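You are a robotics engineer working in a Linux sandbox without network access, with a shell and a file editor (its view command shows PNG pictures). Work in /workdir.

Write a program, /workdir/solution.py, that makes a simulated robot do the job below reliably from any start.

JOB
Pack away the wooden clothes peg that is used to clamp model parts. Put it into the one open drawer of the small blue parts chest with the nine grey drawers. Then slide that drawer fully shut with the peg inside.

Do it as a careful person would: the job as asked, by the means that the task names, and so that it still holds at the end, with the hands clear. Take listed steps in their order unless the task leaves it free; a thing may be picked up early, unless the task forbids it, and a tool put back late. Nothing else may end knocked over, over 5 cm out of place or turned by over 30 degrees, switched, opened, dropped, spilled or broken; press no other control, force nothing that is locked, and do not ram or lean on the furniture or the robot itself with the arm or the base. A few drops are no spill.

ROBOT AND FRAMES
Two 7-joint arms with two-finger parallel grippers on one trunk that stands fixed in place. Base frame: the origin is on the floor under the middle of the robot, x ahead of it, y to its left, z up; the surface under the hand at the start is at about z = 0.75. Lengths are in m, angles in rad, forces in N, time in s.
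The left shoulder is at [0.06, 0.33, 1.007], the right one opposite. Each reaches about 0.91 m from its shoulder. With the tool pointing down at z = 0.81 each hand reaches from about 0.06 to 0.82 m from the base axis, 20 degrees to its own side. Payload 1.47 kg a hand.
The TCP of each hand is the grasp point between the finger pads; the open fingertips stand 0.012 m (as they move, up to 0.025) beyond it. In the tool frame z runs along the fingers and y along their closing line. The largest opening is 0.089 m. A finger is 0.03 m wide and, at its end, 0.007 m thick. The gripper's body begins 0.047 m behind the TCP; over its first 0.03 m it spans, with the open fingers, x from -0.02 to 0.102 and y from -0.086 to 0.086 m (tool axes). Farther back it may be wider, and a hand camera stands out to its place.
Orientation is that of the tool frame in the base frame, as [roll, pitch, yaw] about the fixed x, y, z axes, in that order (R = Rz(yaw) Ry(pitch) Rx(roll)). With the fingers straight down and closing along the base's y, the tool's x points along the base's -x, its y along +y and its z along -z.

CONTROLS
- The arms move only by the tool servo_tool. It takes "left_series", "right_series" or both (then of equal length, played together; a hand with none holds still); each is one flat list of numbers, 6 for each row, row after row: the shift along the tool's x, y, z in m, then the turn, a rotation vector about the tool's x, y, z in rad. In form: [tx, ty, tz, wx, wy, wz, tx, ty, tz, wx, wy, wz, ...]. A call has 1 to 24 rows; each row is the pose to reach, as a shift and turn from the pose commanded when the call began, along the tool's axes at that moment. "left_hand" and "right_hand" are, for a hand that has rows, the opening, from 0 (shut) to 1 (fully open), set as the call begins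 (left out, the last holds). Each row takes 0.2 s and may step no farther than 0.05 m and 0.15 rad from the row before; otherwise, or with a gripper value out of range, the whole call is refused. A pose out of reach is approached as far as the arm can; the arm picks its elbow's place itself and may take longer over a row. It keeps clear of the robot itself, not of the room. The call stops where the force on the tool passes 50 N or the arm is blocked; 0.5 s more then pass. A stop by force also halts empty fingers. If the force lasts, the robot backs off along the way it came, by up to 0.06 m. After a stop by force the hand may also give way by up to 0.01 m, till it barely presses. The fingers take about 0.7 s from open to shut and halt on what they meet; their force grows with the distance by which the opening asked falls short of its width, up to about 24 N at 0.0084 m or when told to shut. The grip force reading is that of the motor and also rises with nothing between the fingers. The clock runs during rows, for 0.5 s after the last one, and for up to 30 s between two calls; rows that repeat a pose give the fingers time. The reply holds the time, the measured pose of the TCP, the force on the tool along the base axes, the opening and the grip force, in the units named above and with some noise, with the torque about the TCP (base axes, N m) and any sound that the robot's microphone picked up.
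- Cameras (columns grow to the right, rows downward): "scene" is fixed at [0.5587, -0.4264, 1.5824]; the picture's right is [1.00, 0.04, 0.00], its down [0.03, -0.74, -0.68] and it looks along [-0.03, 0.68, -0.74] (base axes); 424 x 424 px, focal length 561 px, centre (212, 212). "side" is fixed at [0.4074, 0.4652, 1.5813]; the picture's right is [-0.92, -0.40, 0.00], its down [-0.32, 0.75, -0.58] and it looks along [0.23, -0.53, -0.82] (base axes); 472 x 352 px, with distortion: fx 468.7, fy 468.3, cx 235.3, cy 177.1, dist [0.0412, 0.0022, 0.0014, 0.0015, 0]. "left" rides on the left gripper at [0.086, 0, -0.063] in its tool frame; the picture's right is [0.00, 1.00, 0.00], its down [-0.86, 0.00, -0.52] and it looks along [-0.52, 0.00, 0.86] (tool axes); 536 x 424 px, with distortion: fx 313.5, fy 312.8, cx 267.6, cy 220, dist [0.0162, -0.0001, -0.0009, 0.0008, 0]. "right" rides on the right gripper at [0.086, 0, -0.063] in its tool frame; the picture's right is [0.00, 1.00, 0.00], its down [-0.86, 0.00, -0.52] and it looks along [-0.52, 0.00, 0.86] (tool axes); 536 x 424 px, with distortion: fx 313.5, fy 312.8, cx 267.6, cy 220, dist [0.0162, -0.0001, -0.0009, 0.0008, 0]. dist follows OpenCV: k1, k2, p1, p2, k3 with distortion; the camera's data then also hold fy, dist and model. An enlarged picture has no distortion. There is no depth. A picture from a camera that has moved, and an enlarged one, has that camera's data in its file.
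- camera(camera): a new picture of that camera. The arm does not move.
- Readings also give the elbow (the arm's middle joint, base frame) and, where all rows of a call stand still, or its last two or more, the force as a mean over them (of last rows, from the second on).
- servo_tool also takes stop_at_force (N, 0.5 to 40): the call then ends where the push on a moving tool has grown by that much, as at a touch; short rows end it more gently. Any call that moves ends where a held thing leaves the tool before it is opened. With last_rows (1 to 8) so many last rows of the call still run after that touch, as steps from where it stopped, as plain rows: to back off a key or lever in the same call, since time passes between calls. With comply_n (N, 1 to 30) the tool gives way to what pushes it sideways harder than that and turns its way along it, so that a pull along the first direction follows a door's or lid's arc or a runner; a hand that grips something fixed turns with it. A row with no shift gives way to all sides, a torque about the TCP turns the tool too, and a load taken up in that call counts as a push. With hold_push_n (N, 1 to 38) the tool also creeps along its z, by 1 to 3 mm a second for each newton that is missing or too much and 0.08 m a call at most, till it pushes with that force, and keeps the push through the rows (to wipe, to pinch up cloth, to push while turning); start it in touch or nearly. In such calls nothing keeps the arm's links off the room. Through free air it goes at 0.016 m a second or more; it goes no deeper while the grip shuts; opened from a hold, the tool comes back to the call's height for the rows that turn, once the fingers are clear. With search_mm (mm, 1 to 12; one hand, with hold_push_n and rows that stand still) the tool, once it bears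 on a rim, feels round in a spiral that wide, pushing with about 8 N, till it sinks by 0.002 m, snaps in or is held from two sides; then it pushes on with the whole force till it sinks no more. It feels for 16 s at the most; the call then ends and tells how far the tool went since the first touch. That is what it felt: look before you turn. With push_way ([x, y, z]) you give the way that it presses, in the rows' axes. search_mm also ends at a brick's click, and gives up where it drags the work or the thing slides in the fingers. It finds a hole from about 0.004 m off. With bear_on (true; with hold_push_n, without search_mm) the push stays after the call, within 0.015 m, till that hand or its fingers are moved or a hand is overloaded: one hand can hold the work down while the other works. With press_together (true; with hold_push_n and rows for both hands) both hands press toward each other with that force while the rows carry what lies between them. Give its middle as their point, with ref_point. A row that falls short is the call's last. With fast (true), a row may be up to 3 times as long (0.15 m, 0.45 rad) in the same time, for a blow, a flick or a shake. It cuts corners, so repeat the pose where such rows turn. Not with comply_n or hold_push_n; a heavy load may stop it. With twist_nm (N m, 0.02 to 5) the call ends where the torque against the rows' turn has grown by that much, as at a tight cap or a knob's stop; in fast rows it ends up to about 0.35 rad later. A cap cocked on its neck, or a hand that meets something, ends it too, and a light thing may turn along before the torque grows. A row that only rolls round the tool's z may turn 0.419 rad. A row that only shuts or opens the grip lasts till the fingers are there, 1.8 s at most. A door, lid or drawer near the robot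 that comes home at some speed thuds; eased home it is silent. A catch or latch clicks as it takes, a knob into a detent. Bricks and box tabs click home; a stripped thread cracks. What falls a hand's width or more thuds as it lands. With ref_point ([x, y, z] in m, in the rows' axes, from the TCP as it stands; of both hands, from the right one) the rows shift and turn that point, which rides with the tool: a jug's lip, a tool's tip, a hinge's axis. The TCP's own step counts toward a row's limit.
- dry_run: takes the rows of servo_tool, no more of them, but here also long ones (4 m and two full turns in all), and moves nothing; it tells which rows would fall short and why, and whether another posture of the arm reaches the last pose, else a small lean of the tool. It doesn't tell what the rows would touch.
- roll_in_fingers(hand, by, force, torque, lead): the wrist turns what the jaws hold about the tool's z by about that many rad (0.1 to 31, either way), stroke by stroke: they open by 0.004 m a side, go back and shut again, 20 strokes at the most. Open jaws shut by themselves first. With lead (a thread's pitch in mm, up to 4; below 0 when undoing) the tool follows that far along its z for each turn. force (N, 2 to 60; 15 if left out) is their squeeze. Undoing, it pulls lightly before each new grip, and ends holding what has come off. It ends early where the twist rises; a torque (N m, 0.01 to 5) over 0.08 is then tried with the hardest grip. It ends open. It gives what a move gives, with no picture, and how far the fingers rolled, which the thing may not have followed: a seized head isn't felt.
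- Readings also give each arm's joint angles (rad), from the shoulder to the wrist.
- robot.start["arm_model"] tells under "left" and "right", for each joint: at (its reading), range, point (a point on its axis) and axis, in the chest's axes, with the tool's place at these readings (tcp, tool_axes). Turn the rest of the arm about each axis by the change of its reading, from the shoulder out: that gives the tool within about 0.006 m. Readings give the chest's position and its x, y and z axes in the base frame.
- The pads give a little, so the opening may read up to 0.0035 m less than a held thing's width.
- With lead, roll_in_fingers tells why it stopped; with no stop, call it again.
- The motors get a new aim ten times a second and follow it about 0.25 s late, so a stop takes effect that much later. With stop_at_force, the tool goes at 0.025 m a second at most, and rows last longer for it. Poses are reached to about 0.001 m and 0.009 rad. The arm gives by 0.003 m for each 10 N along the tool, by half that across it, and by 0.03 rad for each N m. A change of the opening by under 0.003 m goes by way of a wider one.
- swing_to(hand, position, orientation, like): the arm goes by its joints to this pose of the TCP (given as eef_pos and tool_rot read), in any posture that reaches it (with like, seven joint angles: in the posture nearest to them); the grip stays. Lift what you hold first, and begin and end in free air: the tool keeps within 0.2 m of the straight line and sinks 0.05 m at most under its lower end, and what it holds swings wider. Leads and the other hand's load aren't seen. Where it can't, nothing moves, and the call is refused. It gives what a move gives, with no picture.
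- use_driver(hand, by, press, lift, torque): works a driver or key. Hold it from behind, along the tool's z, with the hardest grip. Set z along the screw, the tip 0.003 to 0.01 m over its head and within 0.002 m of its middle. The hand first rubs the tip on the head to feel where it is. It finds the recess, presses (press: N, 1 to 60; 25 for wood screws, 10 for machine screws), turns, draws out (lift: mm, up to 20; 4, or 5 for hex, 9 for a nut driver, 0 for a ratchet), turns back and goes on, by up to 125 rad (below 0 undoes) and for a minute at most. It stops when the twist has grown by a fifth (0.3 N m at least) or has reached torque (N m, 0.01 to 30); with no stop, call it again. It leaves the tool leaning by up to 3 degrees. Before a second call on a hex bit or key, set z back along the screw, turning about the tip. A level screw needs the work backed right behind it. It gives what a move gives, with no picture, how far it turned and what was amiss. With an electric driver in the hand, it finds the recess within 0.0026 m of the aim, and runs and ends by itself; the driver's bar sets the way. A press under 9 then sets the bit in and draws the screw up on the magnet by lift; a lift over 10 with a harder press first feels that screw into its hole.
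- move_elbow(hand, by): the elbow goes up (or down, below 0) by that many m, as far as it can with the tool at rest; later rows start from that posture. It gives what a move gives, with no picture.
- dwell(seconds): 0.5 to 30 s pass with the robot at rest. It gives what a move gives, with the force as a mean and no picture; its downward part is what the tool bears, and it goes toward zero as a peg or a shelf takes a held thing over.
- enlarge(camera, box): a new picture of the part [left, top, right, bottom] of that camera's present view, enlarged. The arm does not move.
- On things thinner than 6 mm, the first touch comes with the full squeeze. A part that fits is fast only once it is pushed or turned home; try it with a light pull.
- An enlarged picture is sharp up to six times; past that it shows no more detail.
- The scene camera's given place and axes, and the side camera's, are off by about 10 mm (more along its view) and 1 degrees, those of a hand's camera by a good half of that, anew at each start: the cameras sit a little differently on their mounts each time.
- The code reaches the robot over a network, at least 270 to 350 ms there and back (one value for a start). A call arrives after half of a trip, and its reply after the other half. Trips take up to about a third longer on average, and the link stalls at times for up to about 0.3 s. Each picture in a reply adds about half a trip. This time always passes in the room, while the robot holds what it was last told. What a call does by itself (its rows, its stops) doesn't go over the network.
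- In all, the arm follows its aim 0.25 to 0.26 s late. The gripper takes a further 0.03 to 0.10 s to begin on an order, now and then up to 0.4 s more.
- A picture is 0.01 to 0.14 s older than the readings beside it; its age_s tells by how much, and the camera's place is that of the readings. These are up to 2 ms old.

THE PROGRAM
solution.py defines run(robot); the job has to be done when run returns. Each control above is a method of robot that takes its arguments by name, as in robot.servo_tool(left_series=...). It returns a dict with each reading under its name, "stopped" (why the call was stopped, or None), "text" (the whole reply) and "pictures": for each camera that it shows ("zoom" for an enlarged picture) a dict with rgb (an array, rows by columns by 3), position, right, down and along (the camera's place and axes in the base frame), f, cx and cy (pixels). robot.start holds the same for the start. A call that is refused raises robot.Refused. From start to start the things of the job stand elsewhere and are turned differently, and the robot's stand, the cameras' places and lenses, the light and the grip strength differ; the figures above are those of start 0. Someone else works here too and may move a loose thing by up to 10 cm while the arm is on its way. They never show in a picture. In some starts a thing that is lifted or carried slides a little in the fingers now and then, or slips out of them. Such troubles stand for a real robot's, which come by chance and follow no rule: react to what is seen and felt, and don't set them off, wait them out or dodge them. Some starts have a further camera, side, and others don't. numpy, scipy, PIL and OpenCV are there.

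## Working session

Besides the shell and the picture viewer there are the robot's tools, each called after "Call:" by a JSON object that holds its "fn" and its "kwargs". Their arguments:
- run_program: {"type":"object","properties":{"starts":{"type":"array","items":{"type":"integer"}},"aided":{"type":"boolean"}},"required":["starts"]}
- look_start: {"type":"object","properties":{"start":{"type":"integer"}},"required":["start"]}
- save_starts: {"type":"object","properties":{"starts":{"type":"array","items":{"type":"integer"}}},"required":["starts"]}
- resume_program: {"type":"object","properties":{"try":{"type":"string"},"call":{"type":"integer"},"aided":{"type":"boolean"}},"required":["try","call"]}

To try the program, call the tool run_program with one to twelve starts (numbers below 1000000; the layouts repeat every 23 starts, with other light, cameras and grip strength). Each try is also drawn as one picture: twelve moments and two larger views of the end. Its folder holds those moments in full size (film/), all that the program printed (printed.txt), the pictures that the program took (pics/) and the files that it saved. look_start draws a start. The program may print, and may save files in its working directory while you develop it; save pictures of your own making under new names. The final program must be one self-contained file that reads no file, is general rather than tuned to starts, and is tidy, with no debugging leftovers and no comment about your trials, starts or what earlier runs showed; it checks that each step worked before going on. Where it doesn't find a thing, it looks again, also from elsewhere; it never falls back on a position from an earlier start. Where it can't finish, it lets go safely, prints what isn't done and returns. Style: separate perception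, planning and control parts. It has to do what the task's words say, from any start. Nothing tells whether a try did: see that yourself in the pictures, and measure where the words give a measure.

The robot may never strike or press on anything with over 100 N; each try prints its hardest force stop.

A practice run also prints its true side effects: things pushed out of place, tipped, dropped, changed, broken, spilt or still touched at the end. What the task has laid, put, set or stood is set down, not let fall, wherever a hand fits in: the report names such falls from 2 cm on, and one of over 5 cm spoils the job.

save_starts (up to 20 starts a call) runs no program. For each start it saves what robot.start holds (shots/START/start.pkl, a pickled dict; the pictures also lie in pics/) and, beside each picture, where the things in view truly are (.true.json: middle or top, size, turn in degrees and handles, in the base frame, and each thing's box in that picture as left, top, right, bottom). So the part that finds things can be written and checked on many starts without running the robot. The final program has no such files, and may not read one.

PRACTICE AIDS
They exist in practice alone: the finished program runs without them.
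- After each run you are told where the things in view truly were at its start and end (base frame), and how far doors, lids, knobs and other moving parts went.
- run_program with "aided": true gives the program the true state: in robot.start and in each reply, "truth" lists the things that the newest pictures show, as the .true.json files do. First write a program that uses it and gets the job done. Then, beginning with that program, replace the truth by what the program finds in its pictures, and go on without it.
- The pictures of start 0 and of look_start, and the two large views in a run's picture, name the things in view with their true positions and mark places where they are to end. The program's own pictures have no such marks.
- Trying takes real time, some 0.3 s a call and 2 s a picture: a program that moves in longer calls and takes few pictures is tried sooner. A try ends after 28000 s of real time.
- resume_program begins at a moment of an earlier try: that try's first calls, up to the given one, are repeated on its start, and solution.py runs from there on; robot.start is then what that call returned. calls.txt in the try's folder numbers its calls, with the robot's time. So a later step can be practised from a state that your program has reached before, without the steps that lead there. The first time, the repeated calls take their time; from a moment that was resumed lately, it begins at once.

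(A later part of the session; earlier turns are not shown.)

```bash
cd /workdir; cat dev/parts/5_control.py dev/parts/6_job.py
```

```text
# ======================================================================================
# Control
# ======================================================================================

class Setback(Exception):
    """A step didn't work, and may be tried again."""


class Arm:
    MAX_ROWS = 24

    def __init__(self, robot, name):
        self.robot, self.name = robot, name
        self.side = 1 if name == "left" else -1
        self.read(robot.start)

    def read(self, reply):
        rotation = Rotation.from_euler("xyz", reply[f"{self.name}_tool_rot"]).as_matrix()
        self.pose = make_pose(reply[f"{self.name}_eef_pos"], rotation)
        self.width = reply[f"{self.name}_grip_width"]

    def servo(self, rows, opening=None, **options):
        """Play rows; why the call stopped, or None."""
        options[f"{self.name}_series"] = np.ravel(rows).tolist()
        if opening is not None:
            options[f"{self.name}_hand"] = float(np.clip(opening / FULL_OPENING, 0, 1))
        reply = self.robot.servo_tool(**options)
        self.read(reply)
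        return reply["stopped"]

    def reaches(self, poses):
        picks = np.linspace(0, len(poses) - 1, min(len(poses), self.MAX_ROWS)).round().astype(int)
        rows = [difference(self.pose, poses[pick]) for pick in picks]
        return "short" not in self.robot.dry_run(**{f"{self.name}_series": np.ravel(rows).tolist()})["text"]

    def follow(self, legs, opening=None, step=0.04):
        """Move through lists of poses, pausing at the end of each so as not to cut the corner."""
        path, last = [], self.pose
        for leg in legs:
            if len(leg) > 1 or abs(difference(last, leg[0])).max() > 1e-4:
                for pose in leg:
                    path += line(last, pose, step)
                    last = pose
                path.append(last)
        while path:
            path = line(self.pose, path[0], 1.1 * step) + path[1:]
            poses, path = path[:self.MAX_ROWS], path[self.MAX_ROWS:]
            stopped = self.servo([difference(self.pose, pose) for pose in poses], opening)
            if stopped:
                raise Setback(f"a move of the {self.name} arm stopped: {stopped}")

    def move(self, goal, step=0.02):
        self.follow([[goal]], step=step)

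    def settle(self, goal):
        """Move to a pose nearby and correct what the move leaves over."""
        for _ in range(3):
            self.move(goal)
            miss = difference(self.pose, goal)
            if np.linalg.norm(miss[:3]) < 0.0012:
                break
        if np.linalg.norm(miss[:3]) > 0.004 or np.linalg.norm(miss[3:]) > 0.04:
            raise Setback(f"the {self.name} hand falls short of its goal")

    def creep(self, shift, step, force):
        """Shift the tool slowly till the push on it has grown by a force; whether it stopped early."""
        count = max(1, int(np.ceil(np.linalg.norm(shift) / step)))
        row = np.r_[shift @ self.pose[:3, :3] / count, np.zeros(3)]
        for done in range(0, count, self.MAX_ROWS):
            if self.servo(np.outer(np.arange(min(count - done, self.MAX_ROWS)) + 1, row), stop_at_force=force):
                return True
        return False

    def set_opening(self, opening):
        self.servo(np.zeros((5, 6)), opening)

    def picture(self):
        return self.robot.camera(camera=self.name)["pictures"][self.name]


# ======================================================================================
# The job
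# ======================================================================================

TRIES, DEAD_ENDS = 40, 6
TOUCH = 2.5  # N; the chest is light and slides at about twice this
SHUT_GAP, AJAR_PULL, LEAST_PULL, OPEN_PULL = 0.002, 0.02, 0.083, 0.089
CHANGE_COST = 2.5


class GiveUp(Exception):
    """The job can't be finished."""


class Job:
    def __init__(self, robot):
        self.robot = robot
        self.arms = [Arm(robot, "left"), Arm(robot, "right")]
        self.arm = None  # the one at work; the other rests
        self.mount = None  # the mount error of its camera
        self.stuck = set()  # arms that found no way to the peg where it lies
        self.dead_ends = 0  # how often no grasp was free for either arm
        self.examinations = itertools.count()
        self.chest = None
        self.clutter = np.empty((0, 3))
        self.last_peg = None  # where the peg was last seen or let go
        self.doubted_peg = None
        self.grasp = None  # while the peg is in the hand
        self.maybe_in_drawer = False
        self.in_drawer = False

    # ---- Moving ----

    @property
    def room(self):
        return Room(self.chest, self.clutter)

    def shape(self, opening=None):
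        return hand_shape(opening or self.arm.width, self.grasp.load() if self.grasp else ())

    def withdraw(self):
        _, corner, end = self.room.way_out(self.arm.pose, self.shape())
        if np.linalg.norm(end[:3, 3] - self.arm.pose[:3, 3]) > 0.005:
            self.arm.follow([[corner], [end]], step=0.02)

    def travel(self, goal, opening=None, beyond=()):
        """Go to a pose by way of the open, where alone the fingers change.

        False, with the hand in the open, if that pose or one of those beyond it is out of reach."""
        self.withdraw()
        legs = self.room.way_in(self.arm.pose, goal, self.shape(opening))
        if not self.arm.reaches([*itertools.chain(*legs), *beyond]):
            return False
        self.arm.follow(legs, opening, step=0.025 if self.grasp else 0.04)
        return True

    def carry(self, goal):
        """Take the peg to a pose, straight if that is clear, and make sure that it is still held."""
        path = line(self.arm.pose, goal)
        if self.room.clearance(path, self.shape()) > 0.01 and self.arm.reaches(path):
            self.arm.move(goal, step=0.025)
        elif not self.travel(goal):
            raise Setback("the arm can't carry the peg there")
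        if not self.holds_peg():
            raise Setback("the peg slipped out of the fingers")

    def holds_peg(self):
        return self.grasp is not None and abs(self.arm.width - self.grasp.span) < 0.006

    def take_arm(self, arm):
        if arm is self.arm:
            return
        if self.arm:
            self.withdraw()
        for other in self.arms:
            if other is not arm:
                other.move(rest_pose(other.side), step=0.04)
        self.arm = arm
        self.survey_chest()

    # ---- Looking ----

    def look(self):
        return View(self.arm.picture(), self.mount)

    def look_from(self, poses):
        """A view from each of the poses that the arm reaches, taken only when it is asked for."""
        opening = None if self.grasp else FULL_OPENING
        for pose in poses:
            if self.travel(self.room.in_the_open(pose, self.shape(opening)), opening):
                yield self.look()

    def look_around(self):
        """Find the chest and, if it shows, the peg roughly, and set the better placed arm to work."""
        views = [View(self.robot.start["pictures"][arm.name]) for arm in self.arms]
        self.chest = spot_chest(views)
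        for heading, arm in itertools.product((0, 25), self.arms):
            if self.chest is None:
                arm.move(overview_pose(arm.side, heading), step=0.04)
                self.chest = spot_chest([View(arm.picture())])
        if self.chest is None:
            raise GiveUp("the chest isn't to be seen")
        self.last_peg = next((peg for view in views for peg in spot_pegs(view, self.chest)), None)
        self.take_arm(min(self.arms, key=lambda arm: arm_cost(self.room, self.last_peg, arm.side) if self.last_peg
                          else -arm.side * self.chest.origin[1]))

    def survey_chest(self):
        """Measure the chest, find its open drawer and calibrate the camera."""
        self.mount = np.zeros(6)
        for _ in range(3):
            views = list(self.look_from(survey_poses(self.chest, self.arm.side)))
            fit = len(views) >= 3 and fit_chest(views, self.chest)
            if fit:
                self.chest, self.mount = fit
                return
            rough = spot_chest(views) or self.chest
            self.chest = replace(self.chest, origin=rough.origin, yaw=rough.yaw)
        raise GiveUp("the chest can't be measured")

    def inspect_drawer(self):
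        """Measure the chest and its drawer anew; the view that showed them."""
        for _ in range(2):
            for view in self.look_from(drawer_view_poses(self.chest, self.arm.side)):
                fit = fit_chest([view], self.chest, self.mount)
                if fit:
                    self.chest = fit[0]
                    return view
            self.survey_chest()
        raise GiveUp("the drawer can't be seen")

    def sees_peg_in_drawer(self):
        """Whether the peg lies in the drawer, well under its rim."""
        shows = peg_shows_in_drawer(self.inspect_drawer(), self.chest)
        for view in self.look_from([rim_view_pose(self.chest, self.arm.side)]):
            spot = spot_leaning_peg(view, self.chest)
            if spot is not None:
                self.tuck_in(spot)
                raise Setback("the peg leaned on the drawer's front")
        others = self.look_from(drawer_view_poses(self.chest, self.arm.side)[1:])
        return shows or any(peg_shows_in_drawer(view, self.chest) for view in others)

    def examine(self, rough):
        """Look closely at a likely peg and map what stands around it; the peg, or None if it is none."""
        views = list(self.look_from(stereo_poses(self.chest, rough.centre, self.arm.side, next(self.examinations))))
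        peg = confirm_peg(views, self.chest, rough)
        if peg:
            self.clutter = clutter_columns(map_clutter(views), self.chest, peg)
        return peg

    def likely_pegs(self):
        """Where the peg may be: first where it was last, then whatever views across the desk show."""
        targets = search_targets(self.chest)
        if self.last_peg:
            yield self.last_peg
            targets.sort(key=lambda target: np.linalg.norm(target - self.last_peg.centre))
        for view in self.look_from([desk_view_pose(self.chest, target, self.arm.side) for target in targets]):
            yield from spot_pegs(view, self.chest)[:2]

    def find_peg(self):
        """The peg's exact place. The other arm takes over the search where the one at work sees none."""
        for arm in sorted(self.arms, key=lambda arm: arm is not self.arm):
            self.take_arm(arm)
            for peg in filter(None, map(self.examine, self.likely_pegs())):
                if self.last_peg and peg.distance(self.last_peg) > 0.01:
                    self.stuck.clear()
                self.last_peg = peg
                return peg
        raise GiveUp("the peg isn't to be seen")

    # ---- The peg ----

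    def approach(self, peg):
        """Bring the open fingers over the peg in the best grasp that the arm reaches; None if none."""
        for _, grasp in itertools.islice(plan_grasps(self.room, peg, self.arm.side), 30):
            if self.travel(grasp.hover(), grasp.opening, [grasp.pose(-0.003)]):
                return grasp
        return None

    def touch_down(self, grasp):
        """Lower the pads from the hover onto the desk; whether they got there."""
        self.arm.settle(grasp.pose(0.014))
        return self.arm.creep(-0.02 * Z, 0.001, TOUCH) and self.arm.pose[2, 3] < grasp.pose(0.005)[2, 3]

    def pick(self, peg, grasp):
        measured_twice = self.doubted_peg and self.doubted_peg.distance(peg) < 0.004
        if not peg_still_shows(self.look(), peg) and not measured_twice:
            self.doubted_peg = peg
            raise Setback("the peg no longer shows where it was")
        if self.touch_down(grasp):
            growth = finger_reach(grasp.span) - finger_reach(grasp.opening)
            self.arm.move(shifted(self.arm.pose, (0.001 + growth * np.cos(np.radians(grasp.lean))) * Z))
            self.arm.set_opening(0.0)
            self.grasp = grasp
            if not self.holds_peg():
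                self.arm.set_opening(grasp.opening)
                self.grasp = None
        self.arm.move(grasp.hover(), step=0.01)
        if not self.holds_peg():
            raise Setback("the fingers didn't get the peg")

    def put_on_desk(self):
        down = plan_set_down(self.room, self.grasp, self.arm.side)
        self.carry(down.hover())
        self.touch_down(replace(down, opening=down.span))
        self.arm.set_opening(down.opening)
        self.grasp = None
        self.last_peg = Peg(down.spot + PEG_HEIGHT / 2 * Z, down.heading)
        self.stuck.clear()
        self.arm.move(down.hover(), step=0.01)

    def carry_to_drawer(self):
        self.carry(self.room.in_the_open(stow_pose(self.chest, OVER_RIM), self.shape()))

    def put_in_drawer(self):
        """Set the peg down on the drawer's floor. It stays in the hand if it doesn't get there."""
        self.carry_to_drawer()
        fit = fit_chest([self.look()], self.chest, self.mount)
        if not fit or np.linalg.norm(fit[0].drawer_floor() - self.chest.drawer_floor()) > 0.004:
            self.inspect_drawer()
            self.carry_to_drawer()
        self.maybe_in_drawer = True
        for inward in (0.0, -0.007, 0.007):
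            self.arm.settle(stow_pose(self.chest, OVER_RIM, inward))
            if self.lower_into_drawer() < 0.012:
                self.arm.set_opening(PEG_WIDTH + 0.010)
            self.arm.move(stow_pose(self.chest, OVER_RIM + 0.01, inward), step=0.01)
            if not self.holds_peg():
                return
        raise Setback("the peg doesn't go down into the drawer")

    def lower_into_drawer(self):
        """Lower the hand till it or the peg touches; how high over the drawer's floor the pads end."""
        floor = stow_pose(self.chest, 0.0)[2, 3]
        if not self.arm.creep((floor + 0.008 - self.arm.pose[2, 3]) * Z, 0.002, TOUCH):
            self.arm.creep(-0.013 * Z, 0.001, TOUCH)
        return self.arm.pose[2, 3] - floor

    def tuck_in(self, spot):
        """Take a peg that leans on the drawer's front by its upper end, draw it in and lay it down."""
        if not self.travel(tuck_pose(self.chest, spot, 0.035), TUCK_OPENING):
            raise GiveUp("the drawer is out of reach")
        self.arm.settle(tuck_pose(self.chest, spot, 0.03))
        self.arm.creep(-0.027 * Z, 0.002, TOUCH)
        self.arm.set_opening(0.0)
        self.arm.creep(stow_pose(self.chest, OVER_RIM - 0.003, 0.002)[:3, 3] - self.arm.pose[:3, 3], 0.003, TOUCH)
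        self.lower_into_drawer()
        self.arm.set_opening(PEG_WIDTH + 0.010)
        self.arm.move(stow_pose(self.chest, OVER_RIM + 0.02), step=0.01)

    def let_go(self):
        """Set down what is held, and take the hand into the open."""
        if self.holds_peg():
            self.put_on_desk()
        elif self.grasp:
            self.grasp = None
            self.last_peg = Peg(np.r_[self.arm.pose[:2, 3], DESK_Z + PEG_HEIGHT / 2], 0.0)
        self.withdraw()

    # ---- The drawer ----

    def slide_drawer(self, pull):
        """Push the drawer in, or draw it out by its knob, to this pull, and measure where it ends."""
        inward, start = self.chest.inward, self.chest.pull
        if not self.travel(push_pose(self.chest, start + 0.03), KNOB_OPENING, [push_pose(self.chest, pull)]):
            raise GiveUp("the drawer is out of reach")
        self.chest = replace(self.chest, pull=max(start, pull))
        self.arm.settle(push_pose(self.chest, start + 0.005))
        if pull > start:
            self.arm.set_opening(2 * KNOB_RADIUS - 0.006)
            self.arm.creep((start - pull) * inward, 0.002, 2 * TOUCH)
            self.arm.set_opening(KNOB_OPENING)
        else:
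            self.arm.creep((start + 0.005 - max(pull, min(start, 0.008))) * inward, 0.004, 1.2 * TOUCH)
            if pull == 0:
                self.arm.creep(0.012 * inward, 0.0005, 0.8 * TOUCH)
        self.arm.move(push_pose(self.chest, self.chest.pull + 0.035))
        self.inspect_drawer()

    def shut_drawer(self):
        for _ in range(3):
            self.slide_drawer(0.0)
            if self.chest.pull <= SHUT_GAP:
                return
        raise GiveUp(f"the drawer stays {self.chest.pull * 1000:.0f} mm open")

    # ---- All of it ----

    def best_arm(self, peg):
        """The arm that takes the peg most easily, with a liking for the one at work; None if none can."""
        room = self.room
        costs = {arm: arm_cost(room, peg, arm.side) + CHANGE_COST * (arm is not self.arm)
                 for arm in self.arms if arm not in self.stuck}
        return min((arm for arm in costs if costs[arm] < np.inf), key=costs.get, default=None)

    def make_room(self, drawer_in_the_way):
        """With no grasp free, look once more; after that, push the drawer out of the way for a while."""
        self.stuck.clear()
        self.dead_ends += 1
        if self.dead_ends > DEAD_ENDS:
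            raise GiveUp("no grasp of the peg is free and in reach")
        if self.dead_ends > 1 and drawer_in_the_way:
            self.slide_drawer(AJAR_PULL)

    def advance(self):
        """Take the peg a step on: into the drawer if it can be, else to where it is easier to take."""
        peg = self.find_peg()
        by_chest = relative(self.chest.pose, peg.centre)[0] > -0.18
        drawer_open = self.chest.pull >= LEAST_PULL
        if not drawer_open and not by_chest:
            self.slide_drawer(OPEN_PULL)
        elif (arm := self.best_arm(peg)) is None:
            self.make_room(drawer_open and by_chest)
        elif arm is not self.arm:
            self.take_arm(arm)
        elif (grasp := self.approach(peg)) is None:
            self.stuck.add(arm)
        else:
            self.pick(peg, grasp)
            if grasp.fits_drawer and drawer_open and reaches_drawer(self.chest, arm.side):
                self.put_in_drawer()
            else:
                self.put_on_desk()

    def work(self):
        self.look_around()
        for _ in range(TRIES):
            try:
                self.let_go()
                if self.maybe_in_drawer:
                    self.in_drawer, self.maybe_in_drawer = self.sees_peg_in_drawer(), False
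                if self.in_drawer:
                    self.shut_drawer()
                    return
                self.advance()
            except Setback as setback:
                print(f"Trying again: {setback}.")
        raise GiveUp("the tries are used up")


def run(robot):
    job = Job(robot)
    try:
        job.work()
        print("Done: the peg lies in the drawer and the drawer is shut.")
    except (GiveUp, Setback, robot.Refused) as reason:
        left = "the drawer isn't shut" if job.in_drawer else "the peg isn't in the drawer and the drawer isn't shut"
        print(f"Not done: {left}, as {reason}.")
        if job.arm:
            with contextlib.suppress(Setback, robot.Refused):
                job.let_go()
```

Call:
{"fn": "run_program", "kwargs": {"starts": [8,13,20,14,7,11,16], "aided": true}}

```text
start 8: the program ran to its end; ended at 250 s after 164 calls; force stops 0; side effects: none; picture: runs/019_start8/film.png
truly, at the start (base frame, m): clothes peg middle [0.479, 0.08, 0.755], turned -93.0 degrees; spares drawer middle [0.771, 0.013, 0.873], slid to 0.09 (shut 0.0, open 0.09); model altar middle [0.565, -0.21, 0.766], turned -118.0 degrees; spray can middle [0.766, 0.209, 1.299], turned -102.0 degrees
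truly, at the end (base frame, m): clothes peg middle [0.533, 0.065, 0.755], turned -170.0 degrees; spares drawer middle [0.771, 0.013, 0.873], slid to 0.09 (shut 0.0, open 0.09); planks drawer middle [0.861, 0.095, 0.873], slid to 0.0 (shut 0.0, open 0.09); shields drawer middle [0.861, 0.177, 0.873], slid to 0.0 (shut 0.0, open 0.09); mixing ball tin middle [0.832, 0.095, 0.819], turned -90.0 degrees; spray can middle [0.766, 0.209, 1.299], turned -102.0 degrees; model plank middle [0.88, 0.092, 0.864], turned -90.0 degrees; model shield middle [0.88, 0.174, 0.866], turned -100.0 degrees; mixing balls drawer middle [0.861, 0.095, 0.821], slid to 0.0 (shut 0.0, open 0.09); cork rocks drawer middle [0.861, 0.177, 0.821], slid to 0.0 (shut 0.0, open 0.09); palette lid middle [0.35, -0.65, 0.756], turned -90.0 degrees; small parts chest middle [0.866, 0.095, 0.83], turned -90.0 degrees; spare caps drawer middle [0.861, 0.013, 0.821], slid to 0.0 (shut 0.0, open 0.09); kitchen roll middle [0.786, 0.068, 1.325], turned -80.0 degrees; large bases drawer middle [0.861, 0.095, 0.769], slid to 0.0 (shut 0.0, open 0.09); small bases drawer middle [0.861, 0.177, 0.769], slid to 0.0 (shut 0.0, open 0.09)
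truly, parts that move: spares drawer slides from 0 (shut) to 90 (open) mm: 90 at the start, 90 to 90 on the way, 90 at the end; planks drawer slides from 0 (shut) to 90 (open) mm: 0 at the start, 0 to 0 on the way, 0 at the end; shields drawer slides from 0 (shut) to 90 (open) mm: 0 at the start, 0 to 0 on the way, 0 at the end; mixing balls drawer slides from 0 (shut) to 90 (open) mm: 0 at the start, 0 to 0 on the way, 0 at the end; cork rocks drawer slides from 0 (shut) to 90 (open) mm: 0 at the start, 0 to 0 on the way, 0 at the end; spare caps drawer slides from 0 (shut) to 90 (open) mm: 0 at the start, 0 to 0 on the way, 0 at the end; large bases drawer slides from 0 (shut) to 90 (open) mm: 0 at the start, 0 to 0 on the way, 0 at the end; small bases drawer slides from 0 (shut) to 90 (open) mm: 0 at the start, 0 to 0 on the way, 0 at the end
Trying again: the left hand falls short of its goal.
Not done: the peg isn't in the drawer and the drawer isn't shut, as the drawer can't be seen.

start 13: the program ran to its end; ended at 352 s after 196 calls; force stops 0; side effects: none; picture: runs/019_start13/film.png
truly, at the start (base frame, m): clothes peg middle [0.447, -0.022, 0.755], turned -65.0 degrees; spares drawer middle [0.771, 0.013, 0.873], slid to 0.09 (shut 0.0, open 0.09); masking tape middle [0.786, -0.233, 1.222], turned -94.0 degrees; masking tape middle [0.786, -0.233, 1.247], turned -94.0 degrees; model altar middle [0.565, -0.21, 0.766], turned -118.0 degrees; masking tape middle [0.786, -0.233, 1.272], turned -95.0 degrees; spray can middle [0.766, 0.209, 1.299], turned -102.0 degrees
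truly, at the end (base frame, m): clothes peg middle [0.846, 0.015, 0.868], turned -180.0 degrees; spares drawer middle [0.86, 0.013, 0.873], slid to -0.0 (shut 0.0, open 0.09); spray can middle [0.766, 0.209, 1.299], turned -102.0 degrees; kitchen roll middle [0.786, 0.068, 1.325], turned -80.0 degrees; planks drawer middle [0.86, 0.095, 0.873], slid to 0.0001 (shut 0.0, open 0.09); kitchen roll middle [0.787, -0.064, 1.325], turned -77.0 degrees; mixing ball tin middle [0.832, 0.095, 0.819], turned -90.0 degrees; palette lid middle [0.35, -0.65, 0.756], turned -90.0 degrees; shields drawer middle [0.861, 0.177, 0.873], slid to 0.0001 (shut 0.0, open 0.09); cork rock middle [0.83, 0.174, 0.819], turned -102.0 degrees; mixing balls drawer middle [0.861, 0.095, 0.821], slid to 0.0 (shut 0.0, open 0.09); spare caps drawer middle [0.86, 0.013, 0.821], slid to 0.0 (shut 0.0, open 0.09); small parts chest middle [0.866, 0.095, 0.83], turned -90.0 degrees; bottle cap middle [0.813, -0.097, 0.814], turned -74.0 degrees; masking tape middle [0.786, -0.233, 1.222], turned -94.0 degrees; bottle cap middle [0.873, -0.096, 0.854], turned -82.0 degrees
truly, parts that move: spares drawer slides from 0 (shut) to 90 (open) mm: 90 at the start, -0 to 90 on the way, -0 at the end; planks drawer slides from 0 (shut) to 90 (open) mm: 0 at the start, 0 to 0.1 on the way, 0.1 at the end; shields drawer slides from 0 (shut) to 90 (open) mm: 0 at the start, 0 to 0.1 on the way, 0.1 at the end; spare caps drawer slides from 0 (shut) to 90 (open) mm: 0 at the start, 0 to 0 on the way, 0 at the end; mixing balls drawer slides from 0 (shut) to 90 (open) mm: 0 at the start, 0 to 0 on the way, 0 at the end; cork rocks drawer slides from 0 (shut) to 90 (open) mm: 0 at the start, 0 to 0 on the way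, 0 at the end; large bases drawer slides from 0 (shut) to 90 (open) mm: 0 at the start, 0 to 0 on the way, 0 at the end; small bases drawer slides from 0 (shut) to 90 (open) mm: 0 at the start, 0 to 0 on the way, 0 at the end
Done: the peg lies in the drawer and the drawer is shut.

start 20: the program ran to its end; ended at 423 s after 238 calls; force stops 0; side effects: none; picture: runs/019_start20/film.png
truly, at the start (base frame, m): clothes peg middle [0.429, 0.095, 0.755], turned 82.0 degrees; spares drawer middle [0.771, 0.013, 0.873], slid to 0.09 (shut 0.0, open 0.09); masking tape middle [0.786, -0.233, 1.222], turned -94.0 degrees; kitchen roll middle [0.787, -0.064, 1.325], turned -77.0 degrees; spray can middle [0.766, 0.209, 1.299], turned -102.0 degrees
truly, at the end (base frame, m): clothes peg middle [0.844, 0.013, 0.868], turned 0.0 degrees; spares drawer middle [0.861, 0.013, 0.873], slid to -0.0 (shut 0.0, open 0.09); spray can middle [0.766, 0.209, 1.299], turned -102.0 degrees; kitchen roll middle [0.786, 0.068, 1.325], turned -80.0 degrees; planks drawer middle [0.861, 0.095, 0.873], slid to 0.0 (shut 0.0, open 0.09); kitchen roll middle [0.787, -0.064, 1.325], turned -77.0 degrees; mixing ball tin middle [0.832, 0.095, 0.819], turned -90.0 degrees; shields drawer middle [0.861, 0.177, 0.873], slid to 0.0 (shut 0.0, open 0.09); palette lid middle [0.35, -0.65, 0.756], turned -90.0 degrees; cork rock middle [0.83, 0.174, 0.819], turned -102.0 degrees; mixing balls drawer middle [0.861, 0.095, 0.821], slid to 0.0 (shut 0.0, open 0.09); spare caps drawer middle [0.861, 0.013, 0.821], slid to 0.0 (shut 0.0, open 0.09); bottle cap middle [0.813, -0.096, 0.814], turned -74.0 degrees; small parts chest middle [0.866, 0.095, 0.83],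 turned -90.0 degrees; masking tape middle [0.786, -0.233, 1.222], turned -94.0 degrees; bottle cap middle [0.873, -0.096, 0.854], turned -82.0 degrees
truly, parts that move: spares drawer slides from 0 (shut) to 90 (open) mm: 90 at the start, -0 to 90 on the way, -0 at the end; planks drawer slides from 0 (shut) to 90 (open) mm: 0 at the start, 0 to 0 on the way, 0 at the end; shields drawer slides from 0 (shut) to 90 (open) mm: 0 at the start, 0 to 0.1 on the way, 0 at the end; mixing balls drawer slides from 0 (shut) to 90 (open) mm: 0 at the start, 0 to 0 on the way, 0 at the end; cork rocks drawer slides from 0 (shut) to 90 (open) mm: 0 at the start, 0 to 0 on the way, 0 at the end; spare caps drawer slides from 0 (shut) to 90 (open) mm: 0 at the start, 0 to 0 on the way, 0 at the end; square bases drawer slides from 0 (shut) to 90 (open) mm: 0 at the start, 0 to 0 on the way, 0 at the end; large bases drawer slides from 0 (shut) to 90 (open) mm: 0 at the start, 0 to 0 on the way, 0 at the end
setup: the peg no longer shows where it was
setup: the peg slipped out of the fingers
setup: a move of the left arm stopped: stopped in row 1 (left hand): the held thing left the tool; the commanded pose is now the measured one
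Trying again: the peg slipped out of the fingers.
Done: the peg lies in the drawer and the drawer is shut.

start 14: the program crashed; ended at 39 s after 23 calls; force stops 0; side effects: none; picture: runs/019_start14/film.png
truly, at the start (base frame, m): clothes peg middle [0.394, -0.072, 0.755], turned 38.0 degrees; spares drawer middle [0.771, 0.063, 0.873], slid to 0.09 (shut 0.0, open 0.09); masking tape middle [0.786, -0.183, 1.222], turned -94.0 degrees; masking tape middle [0.786, -0.183, 1.247], turned -94.0 degrees; spray can middle [0.766, 0.259, 1.299], turned -102.0 degrees; model altar middle [0.565, -0.16, 0.766], turned -118.0 degrees; model barrel middle [0.528, -0.262, 0.77], turned -90.0 degrees
truly, at the end (base frame, m): clothes peg middle [0.394, -0.072, 0.755], turned 38.0 degrees; spares drawer middle [0.771, 0.063, 0.873], slid to 0.09 (shut 0.0, open 0.09); model altar middle [0.565, -0.16, 0.766], turned -118.0 degrees; model barrel middle [0.528, -0.262, 0.77], turned -90.0 degrees; palette lid middle [0.35, -0.6, 0.756], turned -90.0 degrees; work mat middle [0.595, -0.24, 0.751], turned -90.0 degrees; model tower middle [0.655, -0.145, 0.788], turned -90.0 degrees; model wall middle [0.625, -0.238, 0.77], turned -66.0 degrees; model crate middle [0.55, -0.335, 0.767], turned -78.0 degrees; bottle cap middle [0.55, -0.595, 0.808], turned -75.0 degrees; light flesh paint bottle middle [0.545, -0.515, 0.784], turned -82.0 degrees; bottle cap middle [0.535, -0.675, 0.84], turned -96.0 degrees; ivory white paint bottle middle [0.55, -0.595, 0.784], turned -75.0 degrees; thinner bottle middle [0.535, -0.675, 0.802], turned -96.0 degrees; model pillar middle [0.66, -0.325, 0.779], turned -65.0 degrees
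truly, parts that move: spares drawer slides from 0 (shut) to 90 (open) mm: 90 at the start, 90 to 90 on the way, 90 at the end; planks drawer slides from 0 (shut) to 90 (open) mm: 0 at the start, 0 to 0 on the way, 0 at the end; shields drawer slides from 0 (shut) to 90 (open) mm: 0 at the start, 0 to 0 on the way, 0 at the end; mixing balls drawer slides from 0 (shut) to 90 (open) mm: 0 at the start, 0 to 0 on the way, 0 at the end; spare caps drawer slides from 0 (shut) to 90 (open) mm: 0 at the start, 0 to 0 on the way, 0 at the end; cork rocks drawer slides from 0 (shut) to 90 (open) mm: 0 at the start, 0 to 0 on the way, 0 at the end; large bases drawer slides from 0 (shut) to 90 (open) mm: 0 at the start, 0 to 0 on the way, 0 at the end; square bases drawer slides from 0 (shut) to 90 (open) mm: 0 at the start, 0 to 0 on the way, 0 at the end
Traceback (most recent call last):
  File "solution.py", line 1304, in run
    _run(_R(robot))
    ~~~~^^^^^^^^^^^
  File "solution.py", line 1237, in run
    job.work()
    ~~~~~~~~^^
  File "solution.py", line 1219, in work
    self.look_around()
    ~~~~~~~~~~~~~~~~^^
  File "solution.py", line 1321, in _setup
    g=next(g for c,g in gs if self.travel(g.hover(),g.opening,[g.pose(-0.003)]))
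StopIteration

start 7: the program ran to its end; ended at 169 s after 96 calls; force stops 0; side effects: none; picture: runs/019_start7/film.png
truly, at the start (base frame, m): clothes peg middle [0.501, 0.062, 0.755], turned -106.0 degrees; spares drawer middle [0.821, 0.013, 0.873], slid to 0.09 (shut 0.0, open 0.09)
truly, at the end (base frame, m): clothes peg middle [0.893, 0.011, 0.868], turned 179.0 degrees; spares drawer middle [0.911, 0.013, 0.873], slid to -0.0 (shut 0.0, open 0.09); kitchen roll middle [0.837, -0.064, 1.325], turned -77.0 degrees; kitchen roll middle [0.836, 0.068, 1.325], turned -80.0 degrees; model tower middle [0.705, -0.195, 0.788], turned -90.0 degrees; bottle cap middle [0.863, -0.097, 0.814], turned -74.0 degrees; planks drawer middle [0.911, 0.095, 0.873], slid to 0.0 (shut 0.0, open 0.09); bottle cap middle [0.923, -0.096, 0.854], turned -82.0 degrees; bottle cap middle [0.863, -0.144, 0.814], turned -71.0 degrees; spray can middle [0.816, 0.209, 1.299], turned -102.0 degrees; spare caps drawer middle [0.911, 0.013, 0.821], slid to 0.0 (shut 0.0, open 0.09); mixing ball tin middle [0.882, 0.095, 0.819], turned -90.0 degrees; model plank middle [0.93, 0.092, 0.864], turned -90.0 degrees; bottle cap middle [0.923, -0.145, 0.854], turned -68.0 degrees; sun yellow paint bottle middle [0.863, -0.097, 0.79], turned -74.0 degrees; model altar middle [0.615, -0.21, 0.766], turned -118.0 degrees
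truly, parts that move: spares drawer slides from 0 (shut) to 90 (open) mm: 90 at the start, -0 to 90 on the way, -0 at the end; planks drawer slides from 0 (shut) to 90 (open) mm: 0 at the start, 0 to 0 on the way, 0 at the end; shields drawer slides from 0 (shut) to 90 (open) mm: 0 at the start, 0 to 0 on the way, 0 at the end; mixing balls drawer slides from 0 (shut) to 90 (open) mm: 0 at the start, 0 to 0 on the way, 0 at the end; cork rocks drawer slides from 0 (shut) to 90 (open) mm: 0 at the start, 0 to 0 on the way, 0 at the end; spare caps drawer slides from 0 (shut) to 90 (open) mm: 0 at the start, 0 to 0 on the way, 0 at the end; square bases drawer slides from 0 (shut) to 90 (open) mm: 0 at the start, 0 to 0 on the way, 0 at the end; large bases drawer slides from 0 (shut) to 90 (open) mm: 0 at the start, 0 to 0 on the way, 0 at the end
Done: the peg lies in the drawer and the drawer is shut.

start 11: the program ran to its end; ended at 270 s after 143 calls; force stops 0; side effects: none; picture: runs/019_start11/film.png
truly, at the start (base frame, m): clothes peg middle [0.363, 0.031, 0.755], turned -86.0 degrees; spares drawer middle [0.771, 0.013, 0.873], slid to 0.09 (shut 0.0, open 0.09); spray can middle [0.766, 0.209, 1.299], turned -102.0 degrees; masking tape middle [0.786, -0.233, 1.222], turned -94.0 degrees; masking tape middle [0.786, -0.233, 1.247], turned -94.0 degrees; masking tape middle [0.786, -0.233, 1.272], turned -95.0 degrees; kitchen roll middle [0.787, -0.064, 1.325], turned -77.0 degrees
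truly, at the end (base frame, m): clothes peg middle [0.846, 0.013, 0.868], turned 0.0 degrees; spares drawer middle [0.86, 0.013, 0.873], slid to -0.0 (shut 0.0, open 0.09); kitchen roll middle [0.786, 0.068, 1.325], turned -80.0 degrees; spray can middle [0.766, 0.209, 1.299], turned -102.0 degrees; planks drawer middle [0.86, 0.095, 0.873], slid to 0.0 (shut 0.0, open 0.09); kitchen roll middle [0.787, -0.064, 1.325], turned -77.0 degrees; mixing ball tin middle [0.832, 0.095, 0.819], turned -90.0 degrees; shields drawer middle [0.861, 0.177, 0.873], slid to 0.0 (shut 0.0, open 0.09); palette lid middle [0.35, -0.65, 0.756], turned -90.0 degrees; cork rock middle [0.83, 0.174, 0.819], turned -103.0 degrees; spare caps drawer middle [0.86, 0.013, 0.821], slid to 0.0 (shut 0.0, open 0.09); mixing balls drawer middle [0.86, 0.095, 0.821], slid to 0.0 (shut 0.0, open 0.09); small parts chest middle [0.866, 0.095, 0.83], turned -90.0 degrees; bottle cap middle [0.813, -0.097, 0.814], turned -74.0 degrees; masking tape middle [0.786, -0.233, 1.222], turned -94.0 degrees; bottle cap middle [0.873, -0.096, 0.854], turned -82.0 degrees
truly, parts that move: spares drawer slides from 0 (shut) to 90 (open) mm: 90 at the start, -0 to 90 on the way, -0 at the end; planks drawer slides from 0 (shut) to 90 (open) mm: 0 at the start, 0 to 0 on the way, 0 at the end; shields drawer slides from 0 (shut) to 90 (open) mm: 0 at the start, 0 to 0 on the way, 0 at the end; spare caps drawer slides from 0 (shut) to 90 (open) mm: 0 at the start, 0 to 0 on the way, 0 at the end; mixing balls drawer slides from 0 (shut) to 90 (open) mm: 0 at the start, 0 to 0 on the way, 0 at the end; cork rocks drawer slides from 0 (shut) to 90 (open) mm: 0 at the start, 0 to 0 on the way, 0 at the end; large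 bases drawer slides from 0 (shut) to 90 (open) mm: 0 at the start, 0 to 0 on the way, 0 at the end; square bases drawer slides from 0 (shut) to 90 (open) mm: 0 at the start, 0 to 0 on the way, 0 at the end
Done: the peg lies in the drawer and the drawer is shut.

start 16: the program ran to its end; ended at 158 s after 83 calls; force stops 0; side effects: none; picture: runs/019_start16/film.png
truly, at the start (base frame, m): clothes peg middle [0.439, -0.094, 0.755], turned -55.0 degrees; spares drawer middle [0.771, 0.013, 0.873], slid to 0.09 (shut 0.0, open 0.09); spray can middle [0.766, 0.209, 1.299], turned -102.0 degrees; masking tape middle [0.786, -0.233, 1.222], turned -94.0 degrees; masking tape middle [0.786, -0.233, 1.247], turned -94.0 degrees
truly, at the end (base frame, m): clothes peg middle [0.872, 0.001, 0.868], turned -1.0 degrees; spares drawer middle [0.861, 0.013, 0.873], slid to -0.0 (shut 0.0, open 0.09); kitchen roll middle [0.787, -0.064, 1.325], turned -77.0 degrees; masking tape middle [0.786, -0.233, 1.222], turned -94.0 degrees; kitchen roll middle [0.786, 0.068, 1.325], turned -80.0 degrees; masking tape middle [0.786, -0.233, 1.247], turned -94.0 degrees; spare bottle cap middle [0.83, 0.017, 0.825], turned -108.0 degrees; bottle cap middle [0.813, -0.097, 0.814], turned -74.0 degrees; model tower middle [0.655, -0.195, 0.788], turned -90.0 degrees; planks drawer middle [0.861, 0.095, 0.873], slid to 0.0 (shut 0.0, open 0.09); bottle cap middle [0.873, -0.096, 0.854], turned -82.0 degrees; spray can middle [0.766, 0.209, 1.299], turned -102.0 degrees; bottle cap middle [0.813, -0.144, 0.814], turned -71.0 degrees; spare caps drawer middle [0.861, 0.013, 0.821], slid to 0.0 (shut 0.0, open 0.09); mixing ball tin middle [0.832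, 0.095, 0.819], turned -90.0 degrees; bottle cap middle [0.873, -0.145, 0.854], turned -68.0 degrees
truly, parts that move: spares drawer slides from 0 (shut) to 90 (open) mm: 90 at the start, -0 to 90 on the way, -0 at the end; planks drawer slides from 0 (shut) to 90 (open) mm: 0 at the start, 0 to 0 on the way, 0 at the end; shields drawer slides from 0 (shut) to 90 (open) mm: 0 at the start, 0 to 0 on the way, 0 at the end; spare caps drawer slides from 0 (shut) to 90 (open) mm: 0 at the start, 0 to 0 on the way, 0 at the end; mixing balls drawer slides from 0 (shut) to 90 (open) mm: 0 at the start, 0 to 0 on the way, 0 at the end; cork rocks drawer slides from 0 (shut) to 90 (open) mm: 0 at the start, 0 to 0 on the way, 0 at the end; large bases drawer slides from 0 (shut) to 90 (open) mm: 0 at the start, 0 to 0 on the way, 0 at the end; square bases drawer slides from 0 (shut) to 90 (open) mm: 0 at the start, 0 to 0 on the way, 0 at the end
Done: the peg lies in the drawer and the drawer is shut.
```

```bash
cd /workdir; cat dev/tr2.sh; cat dev/trace.py; ls runs/019_start8 runs/019_start8/pics | head -80; cat runs/019_start8/trace.txt | sed -n '/SETUP DONE/,$p' | cut -c1-200 | head -170
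```

```text
#!/bin/bash
# shorter trace
for d in "$@"; do echo "=== $d"; grep -v "pic $" $d/trace.txt | uniq -f1 | grep -v "^let_go\|^sees_peg\|^touch_down.*True\|creep free\|^survey\|^pick.*->  |" | sed 's/ J7.*//; s/stopped in row//; s/true peg //; s/chest \[//' | cut -c1-125; done


# ---- development trace ----
import time as _time
_run=run
_LOG=[]; _LOOKS=[]; _JOB=[]
import pickle as _pickle
_init=Job.__init__
def _i(s,r): _JOB.append(s); _init(s,r)
Job.__init__=_i
def _fmt(v):
    if isinstance(v,Peg): return 'Peg(%s,%.0f)'%(np.round(v.centre[:2],4).tolist(),v.yaw)
    if isinstance(v,Grasp): return 'Grasp(h%.0f l%.0f o%.3f s%.3f off%.3f)'%(v.heading,v.lean,v.opening,v.span,v.offset)
    if isinstance(v,(bool,float,int,np.bool_)): return str(v)
    return ''
class _R:
    def __init__(s,r): s.r=r; s.start=r.start; s.Refused=r.Refused; s.n=0; s.last=r.start; s.truth={}
    def __getattr__(s,k):
        def f(**a):
            s.n+=1; o=getattr(s.r,k)(**a)
            if 'clock' in o and k!='camera': s.last=o
            if k=='dry_run' and 'short' in o['text']: _LOG.append('     #%d dry: %s'%(s.n,o['text'][o['text'].find('('):][:90]))
            if o.get('stopped') and 'as much as was asked' not in o['stopped']: _LOG.append('     #%d stop: %s'%(s.n,o['stopped'][:90]))
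            if o.get('heard'): _LOG.append('     #%d heard: %s'%(s.n,o['heard']))
            if 'stop_at_force' in a:
                h='left' if 'left_series' in a else 'right'
                _LOG.append('     #%d creep %s to %s'%(s.n,'STOP' if o['stopped'] else 'free',o[h+'_eef_pos']))
            if k=='camera':
                t={t['name']:t for t in o.get('truth',[])}.get('clothes peg'); h=a['camera']
                J=_JOB[0]; _LOOKS.append(dict(n=s.n,truth=t,mount=J.mount,chest=dict(J.chest.__dict__) if J.chest else None,width=s.last[h+'_grip_width'],all=o.get('truth')))
                _pickle.dump(_LOOKS,open('looks.pkl','wb'))
                x=''
                if t:
                    P=make_pose(s.last[h+'_eef_pos'],Rotation.from_euler('xyz',s.last[h+'_tool_rot']).as_matrix())
                    x='true peg %s %s tilt %s'%(t['centre'],t['yaw'],t['tilt'])
                    if s.last[h+'_grip_width']<0.02: x+=' in tool %s'%relative(P,t['centre']).round(4).tolist()
                _LOG.append('     #%d pic %s'%(s.n,x))
            return o
        return f
def _wrap(name):
    f=getattr(Job,name)
    def g(self,*a,**k):
        r=self.arm.robot; n=r.n; t=_time.process_time(); out='EXC'
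        try:
            v=f(self,*a,**k); out=_fmt(v); return v
        except Exception as e:
            out='EXC '+str(e); raise
        finally:
            h=self.arm.name
            x=''
            if name in('survey_chest','inspect_drawer'): x='chest %s %.1f pull %.4f'%(self.chest.origin.round(4).tolist(),self.chest.yaw,self.chest.pull)
            if name in('approach','touch_down','pick','let_go','put_in_drawer'): x='tcp %s w %.4f J7 %.2f elz %.2f'%(self.arm.pose[:3,3].round(4).tolist(),self.arm.width,r.last[h+'_joint angles'][6],r.last[h+'_elbow'][2])
            _LOG.append('%s(%s) #%d-%d t=%.0f -> %s | %s %s'%(name,','.join(_fmt(x) for x in a) if name in('examine','slide_drawer') else '',n,r.n,r.last['clock'],out[:60],h[0],x))
            if name=='examine': np.save('clutter_%d.npy'%n,self.clutter.astype(np.float32))
            if name=='survey_chest' and self.mount is not None: np.save('mount_%s.npy'%h,self.mount)
            open('trace.txt','w').write('\n'.join(_LOG)+'\n')
    setattr(Job,name,g)
for _n in ('survey_chest','inspect_drawer','sees_peg_in_drawer','examine','approach','touch_down','pick','put_on_desk','tuck_in','put_in_drawer','slide_drawer','let_go'): _wrap(_n)
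def run(robot):
    _run(_R(robot))
runs/019_start8:
calls.txt
clutter_109.npy
clutter_13.npy
clutter_39.npy
clutter_48.npy
clutter_73.npy
film
film.png
looks.pkl
mount_left.npy
pics
printed.txt
solution.py
trace.txt

runs/019_start8/pics:
000_left.json
000_left.png
000_right.json
000_right.png
000_scene.json
000_scene.png
000_side.json
000_side.png
005_left.json
005_left.png
009_left.json
009_left.png
012_left.json
012_left.png
016_left.json
016_left.png
020_left.json
020_left.png
023_left.json
023_left.png
026_left.json
026_left.png
030_left.json
030_left.png
052_left.json
052_left.png
055_left.json
055_left.png
059_left.json
059_left.png
063_left.json
063_left.png
066_left.json
066_left.png
070_left.json
070_left.png
074_left.json
074_left.png
095_left.json
095_left.png
098_left.json
098_left.png
101_left.json
101_left.png
118_left.json
118_left.png
136_left.json
136_left.png
139_left.json
139_left.png
142_left.json
142_left.png
146_left.json
146_left.png
156_left.json
156_left.png
174_left.json
174_left.png
177_left.json
177_left.png
180_left.json
180_left.png
187_left.json
SETUP DONE
let_go() #39-39 t=71 ->  | l tcp [0.6379, 0.1176, 0.8732] w 0.0888 J7 -1.02 elz 1.23
     #42 pic true peg [0.748, 0.115, 0.755] -100.0 tilt 0
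     #45 pic true peg [0.748, 0.115, 0.755] -100.0 tilt 0
     #48 pic true peg [0.748, 0.115, 0.755] -100.0 tilt 0
examine(Peg([0.7012, 0.1548],0)) #39-48 t=78 -> Peg([0.7481, 0.1138],80) | l 
let_go() #48-48 t=78 ->  | l tcp [0.5636, 0.1912, 0.9642] w 0.0888 J7 -0.09 elz 1.17
     #51 pic true peg [0.748, 0.115, 0.755] -100.0 tilt 0
     #54 pic true peg [0.748, 0.115, 0.755] -100.0 tilt 0
     #57 pic true peg [0.748, 0.115, 0.755] -100.0 tilt 0
examine(Peg([0.7481, 0.1138],80)) #48-57 t=90 -> Peg([0.7484, 0.1147],80) | l 
approach() #57-59 t=100 -> Grasp(h-10 l42 o0.089 s0.072 off0.000) | l tcp [0.7348, 0.116, 0.8013] w 0.0888 J7 -0.78 elz 1.13
     #60 pic true peg [0.748, 0.115, 0.755] -100.0 tilt 0
     #62 creep STOP to [0.7531, 0.1143, 0.7691]
touch_down() #60-62 t=106 -> True | l tcp [0.7531, 0.1143, 0.7691] w 0.0888 J7 -0.77 elz 1.10
pick() #59-65 t=112 ->  | l tcp [0.736, 0.1168, 0.8014] w 0.0721 J7 -0.78 elz 1.13
     #70 creep STOP to [0.5318, 0.0659, 0.7747]
touch_down() #67-70 t=121 -> True | l tcp [0.5318, 0.0659, 0.7747] w 0.0721 J7 -0.07 elz 1.12
put_on_desk() #65-72 t=125 ->  | l 
let_go() #72-73 t=127 ->  | l tcp [0.5171, 0.0637, 0.8737] w 0.0888 J7 0.04 elz 1.14
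     #76 pic true peg [0.526, 0.065, 0.755] -80.0 tilt 0
     #79 pic true peg [0.526, 0.065, 0.755] -80.0 tilt 0
     #82 pic true peg [0.526, 0.065, 0.755] -80.0 tilt 0
examine(Peg([0.5311, 0.0654],10)) #73-82 t=134 -> Peg([0.5254, 0.0645],100) | l 
     #83 dry: (row 9: joint 5, 6 at its end (1 is at the shoulder); short by 0.004 m and 0.052 rad; anot
     #84 dry: (row 9: joint 6 at its end (1 is at the shoulder); short by 0.004 m and 0.052 rad; another
     #85 dry: (row 10: joint 6 at its end (1 is at the shoulder); short by 0.008 m and 0.14 rad; another
     #86 dry: (row 10: joint 6 at its end (1 is at the shoulder); short by 0.008 m and 0.14 rad; another
     #87 dry: (row 9: joint 6 at its end (1 is at the shoulder); short by 0.005 m and 0.105 rad; another
     #88 dry: (row 9: joint 6 at its end (1 is at the shoulder); short by 0.005 m and 0.105 rad; another
     #89 dry: (row 10: joint 6 at its end (1 is at the shoulder); short by 0.006 m and 0.07 rad; another
     #90 dry: (row 10: joint 6 at its end (1 is at the shoulder); short by 0.006 m and 0.07 rad; another
     #91 dry: (row 9: joint 5, 6 at its end (1 is at the shoulder); short by 0.002 m and 0.052 rad; anot
     #92 dry: (row 10: joint 5, 6 at its end (1 is at the shoulder); short by 0.007 m and 0.157 rad; ano
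     #93 dry: (row 9: joint 6 at its end (1 is at the shoulder); short by 0.008 m and 0.157 rad; another
     #94 dry: (row 12: joint 6 at its end (1 is at the shoulder); short by 0.007 m and 0.122 rad; anothe
approach() #82-96 t=150 -> Grasp(h100 l0 o0.034 s0.012 off0.000) | l tcp [0.5274, 0.0638, 0.8135] w 0.0338 J7 1.69 elz 1.08
     #97 pic true peg [0.526, 0.065, 0.755] -80.0 tilt 0
     #99 creep STOP to [0.5254, 0.0641, 0.7748]
touch_down() #97-99 t=156 -> True | l tcp [0.5254, 0.0641, 0.7748] w 0.0338 J7 1.67 elz 1.07
pick() #96-102 t=161 ->  | l tcp [0.5249, 0.0641, 0.8127] w 0.0123 J7 1.68 elz 1.09
     #106 creep STOP to [0.531, 0.0649, 0.7763]
touch_down() #104-106 t=172 -> True | l tcp [0.531, 0.0649, 0.7763] w 0.0123 J7 0.19 elz 1.09
put_on_desk() #102-108 t=176 ->  | l 
let_go() #108-109 t=178 ->  | l tcp [0.531, 0.0639, 0.8731] w 0.0344 J7 0.27 elz 1.11
     #112 pic true peg [0.532, 0.065, 0.755] -170.0 tilt 0
     #115 pic true peg [0.532, 0.065, 0.755] -170.0 tilt 0
     #118 pic true peg [0.532, 0.065, 0.755] -170.0 tilt 0
examine(Peg([0.5311, 0.0654],10)) #109-118 t=184 -> Peg([0.5313, 0.0644],10) | l 
approach() #118-120 t=193 -> Grasp(h10 l35 o0.034 s0.012 off0.000) | l tcp [0.5167, 0.0618, 0.8151] w 0.0346 J7 0.32 elz 1.17
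     #121 pic true peg [0.532, 0.065, 0.755] -170.0 tilt 0
     #124 creep STOP to [0.5301, 0.0632, 0.7788]
touch_down() #121-124 t=200 -> True | l tcp [0.5301, 0.0632, 0.7788] w 0.0346 J7 0.29 elz 1.16
pick() #120-127 t=206 ->  | l tcp [0.5164, 0.0628, 0.8152] w 0.0125 J7 0.31 elz 1.17
     #130 pic true peg [0.63, 0.012, 0.915] 179.0 tilt 1 in tool [0.0125, -0.0001, 0.0214]
put_in_drawer() #127-133 t=213 -> EXC the left hand falls short of its goal | l tcp [0.6677, 0.0141, 0.9393] w 0.0125 J7 0.38 elz 1.09
     #137 creep STOP to [0.5307, 0.0647, 0.7798]
touch_down() #135-137 t=222 -> True | l tcp [0.5307, 0.0647, 0.7798] w 0.0125 J7 0.27 elz 1.15
put_on_desk() #133-139 t=226 ->  | l 
let_go() #133-140 t=228 ->  | l tcp [0.5152, 0.0627, 0.878] w 0.0346 J7 0.30 elz 1.19
     #141 dry: (row 5: the arm is stretched; short by 0.022 m and 0.035 rad; another posture of the arm r
     #142 dry: (row 4: the arm is stretched; short by 0.011 m and 0.017 rad; another posture of the arm r
     #143 dry: (row 6: joint 6 at its end (1 is at the shoulder); short by 0.034 m and 0.052 rad; another
     #146 pic true peg [0.533, 0.065, 0.755] -170.0 tilt 0
     #149 pic true peg [0.533, 0.065, 0.755] -170.0 tilt 0
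     #152 pic true peg [0.533, 0.065, 0.755] -170.0 tilt 0
survey_chest() #142-152 t=238 ->  | l chest [0.8009, 0.0946, 0.7493] -0.2 pull 0.0900
     #153 dry: (row 2: the arm is stretched; short by 0.026 m and 0.087 rad; another posture of the arm r
     #154 dry: (row 2: the arm is stretched; short by 0.026 m and 0.07 rad; another posture of the arm re
     #155 dry: (row 3: joint 6 at its end (1 is at the shoulder); short by 0.016 m and 0.087 rad; another
     #158 pic true peg [0.533, 0.065, 0.755] -170.0 tilt 0
     #161 pic true peg [0.533, 0.065, 0.755] -170.0 tilt 0
     #164 pic true peg [0.533, 0.065, 0.755] -170.0 tilt 0
survey_chest() #154-164 t=250 ->  | l chest [0.8012, 0.0942, 0.7495] -0.2 pull 0.0900
inspect_drawer() #140-164 t=250 -> EXC the drawer can't be seen | l chest [0.8012, 0.0942, 0.7495] -0.2 pull 0.0900
sees_peg_in_drawer() #140-164 t=250 -> EXC the drawer can't be seen | l 
let_go() #164-164 t=250 ->  | l tcp [0.5973, 0.1271, 1.0249] w 0.0882 J7 -0.22 elz 1.21
```

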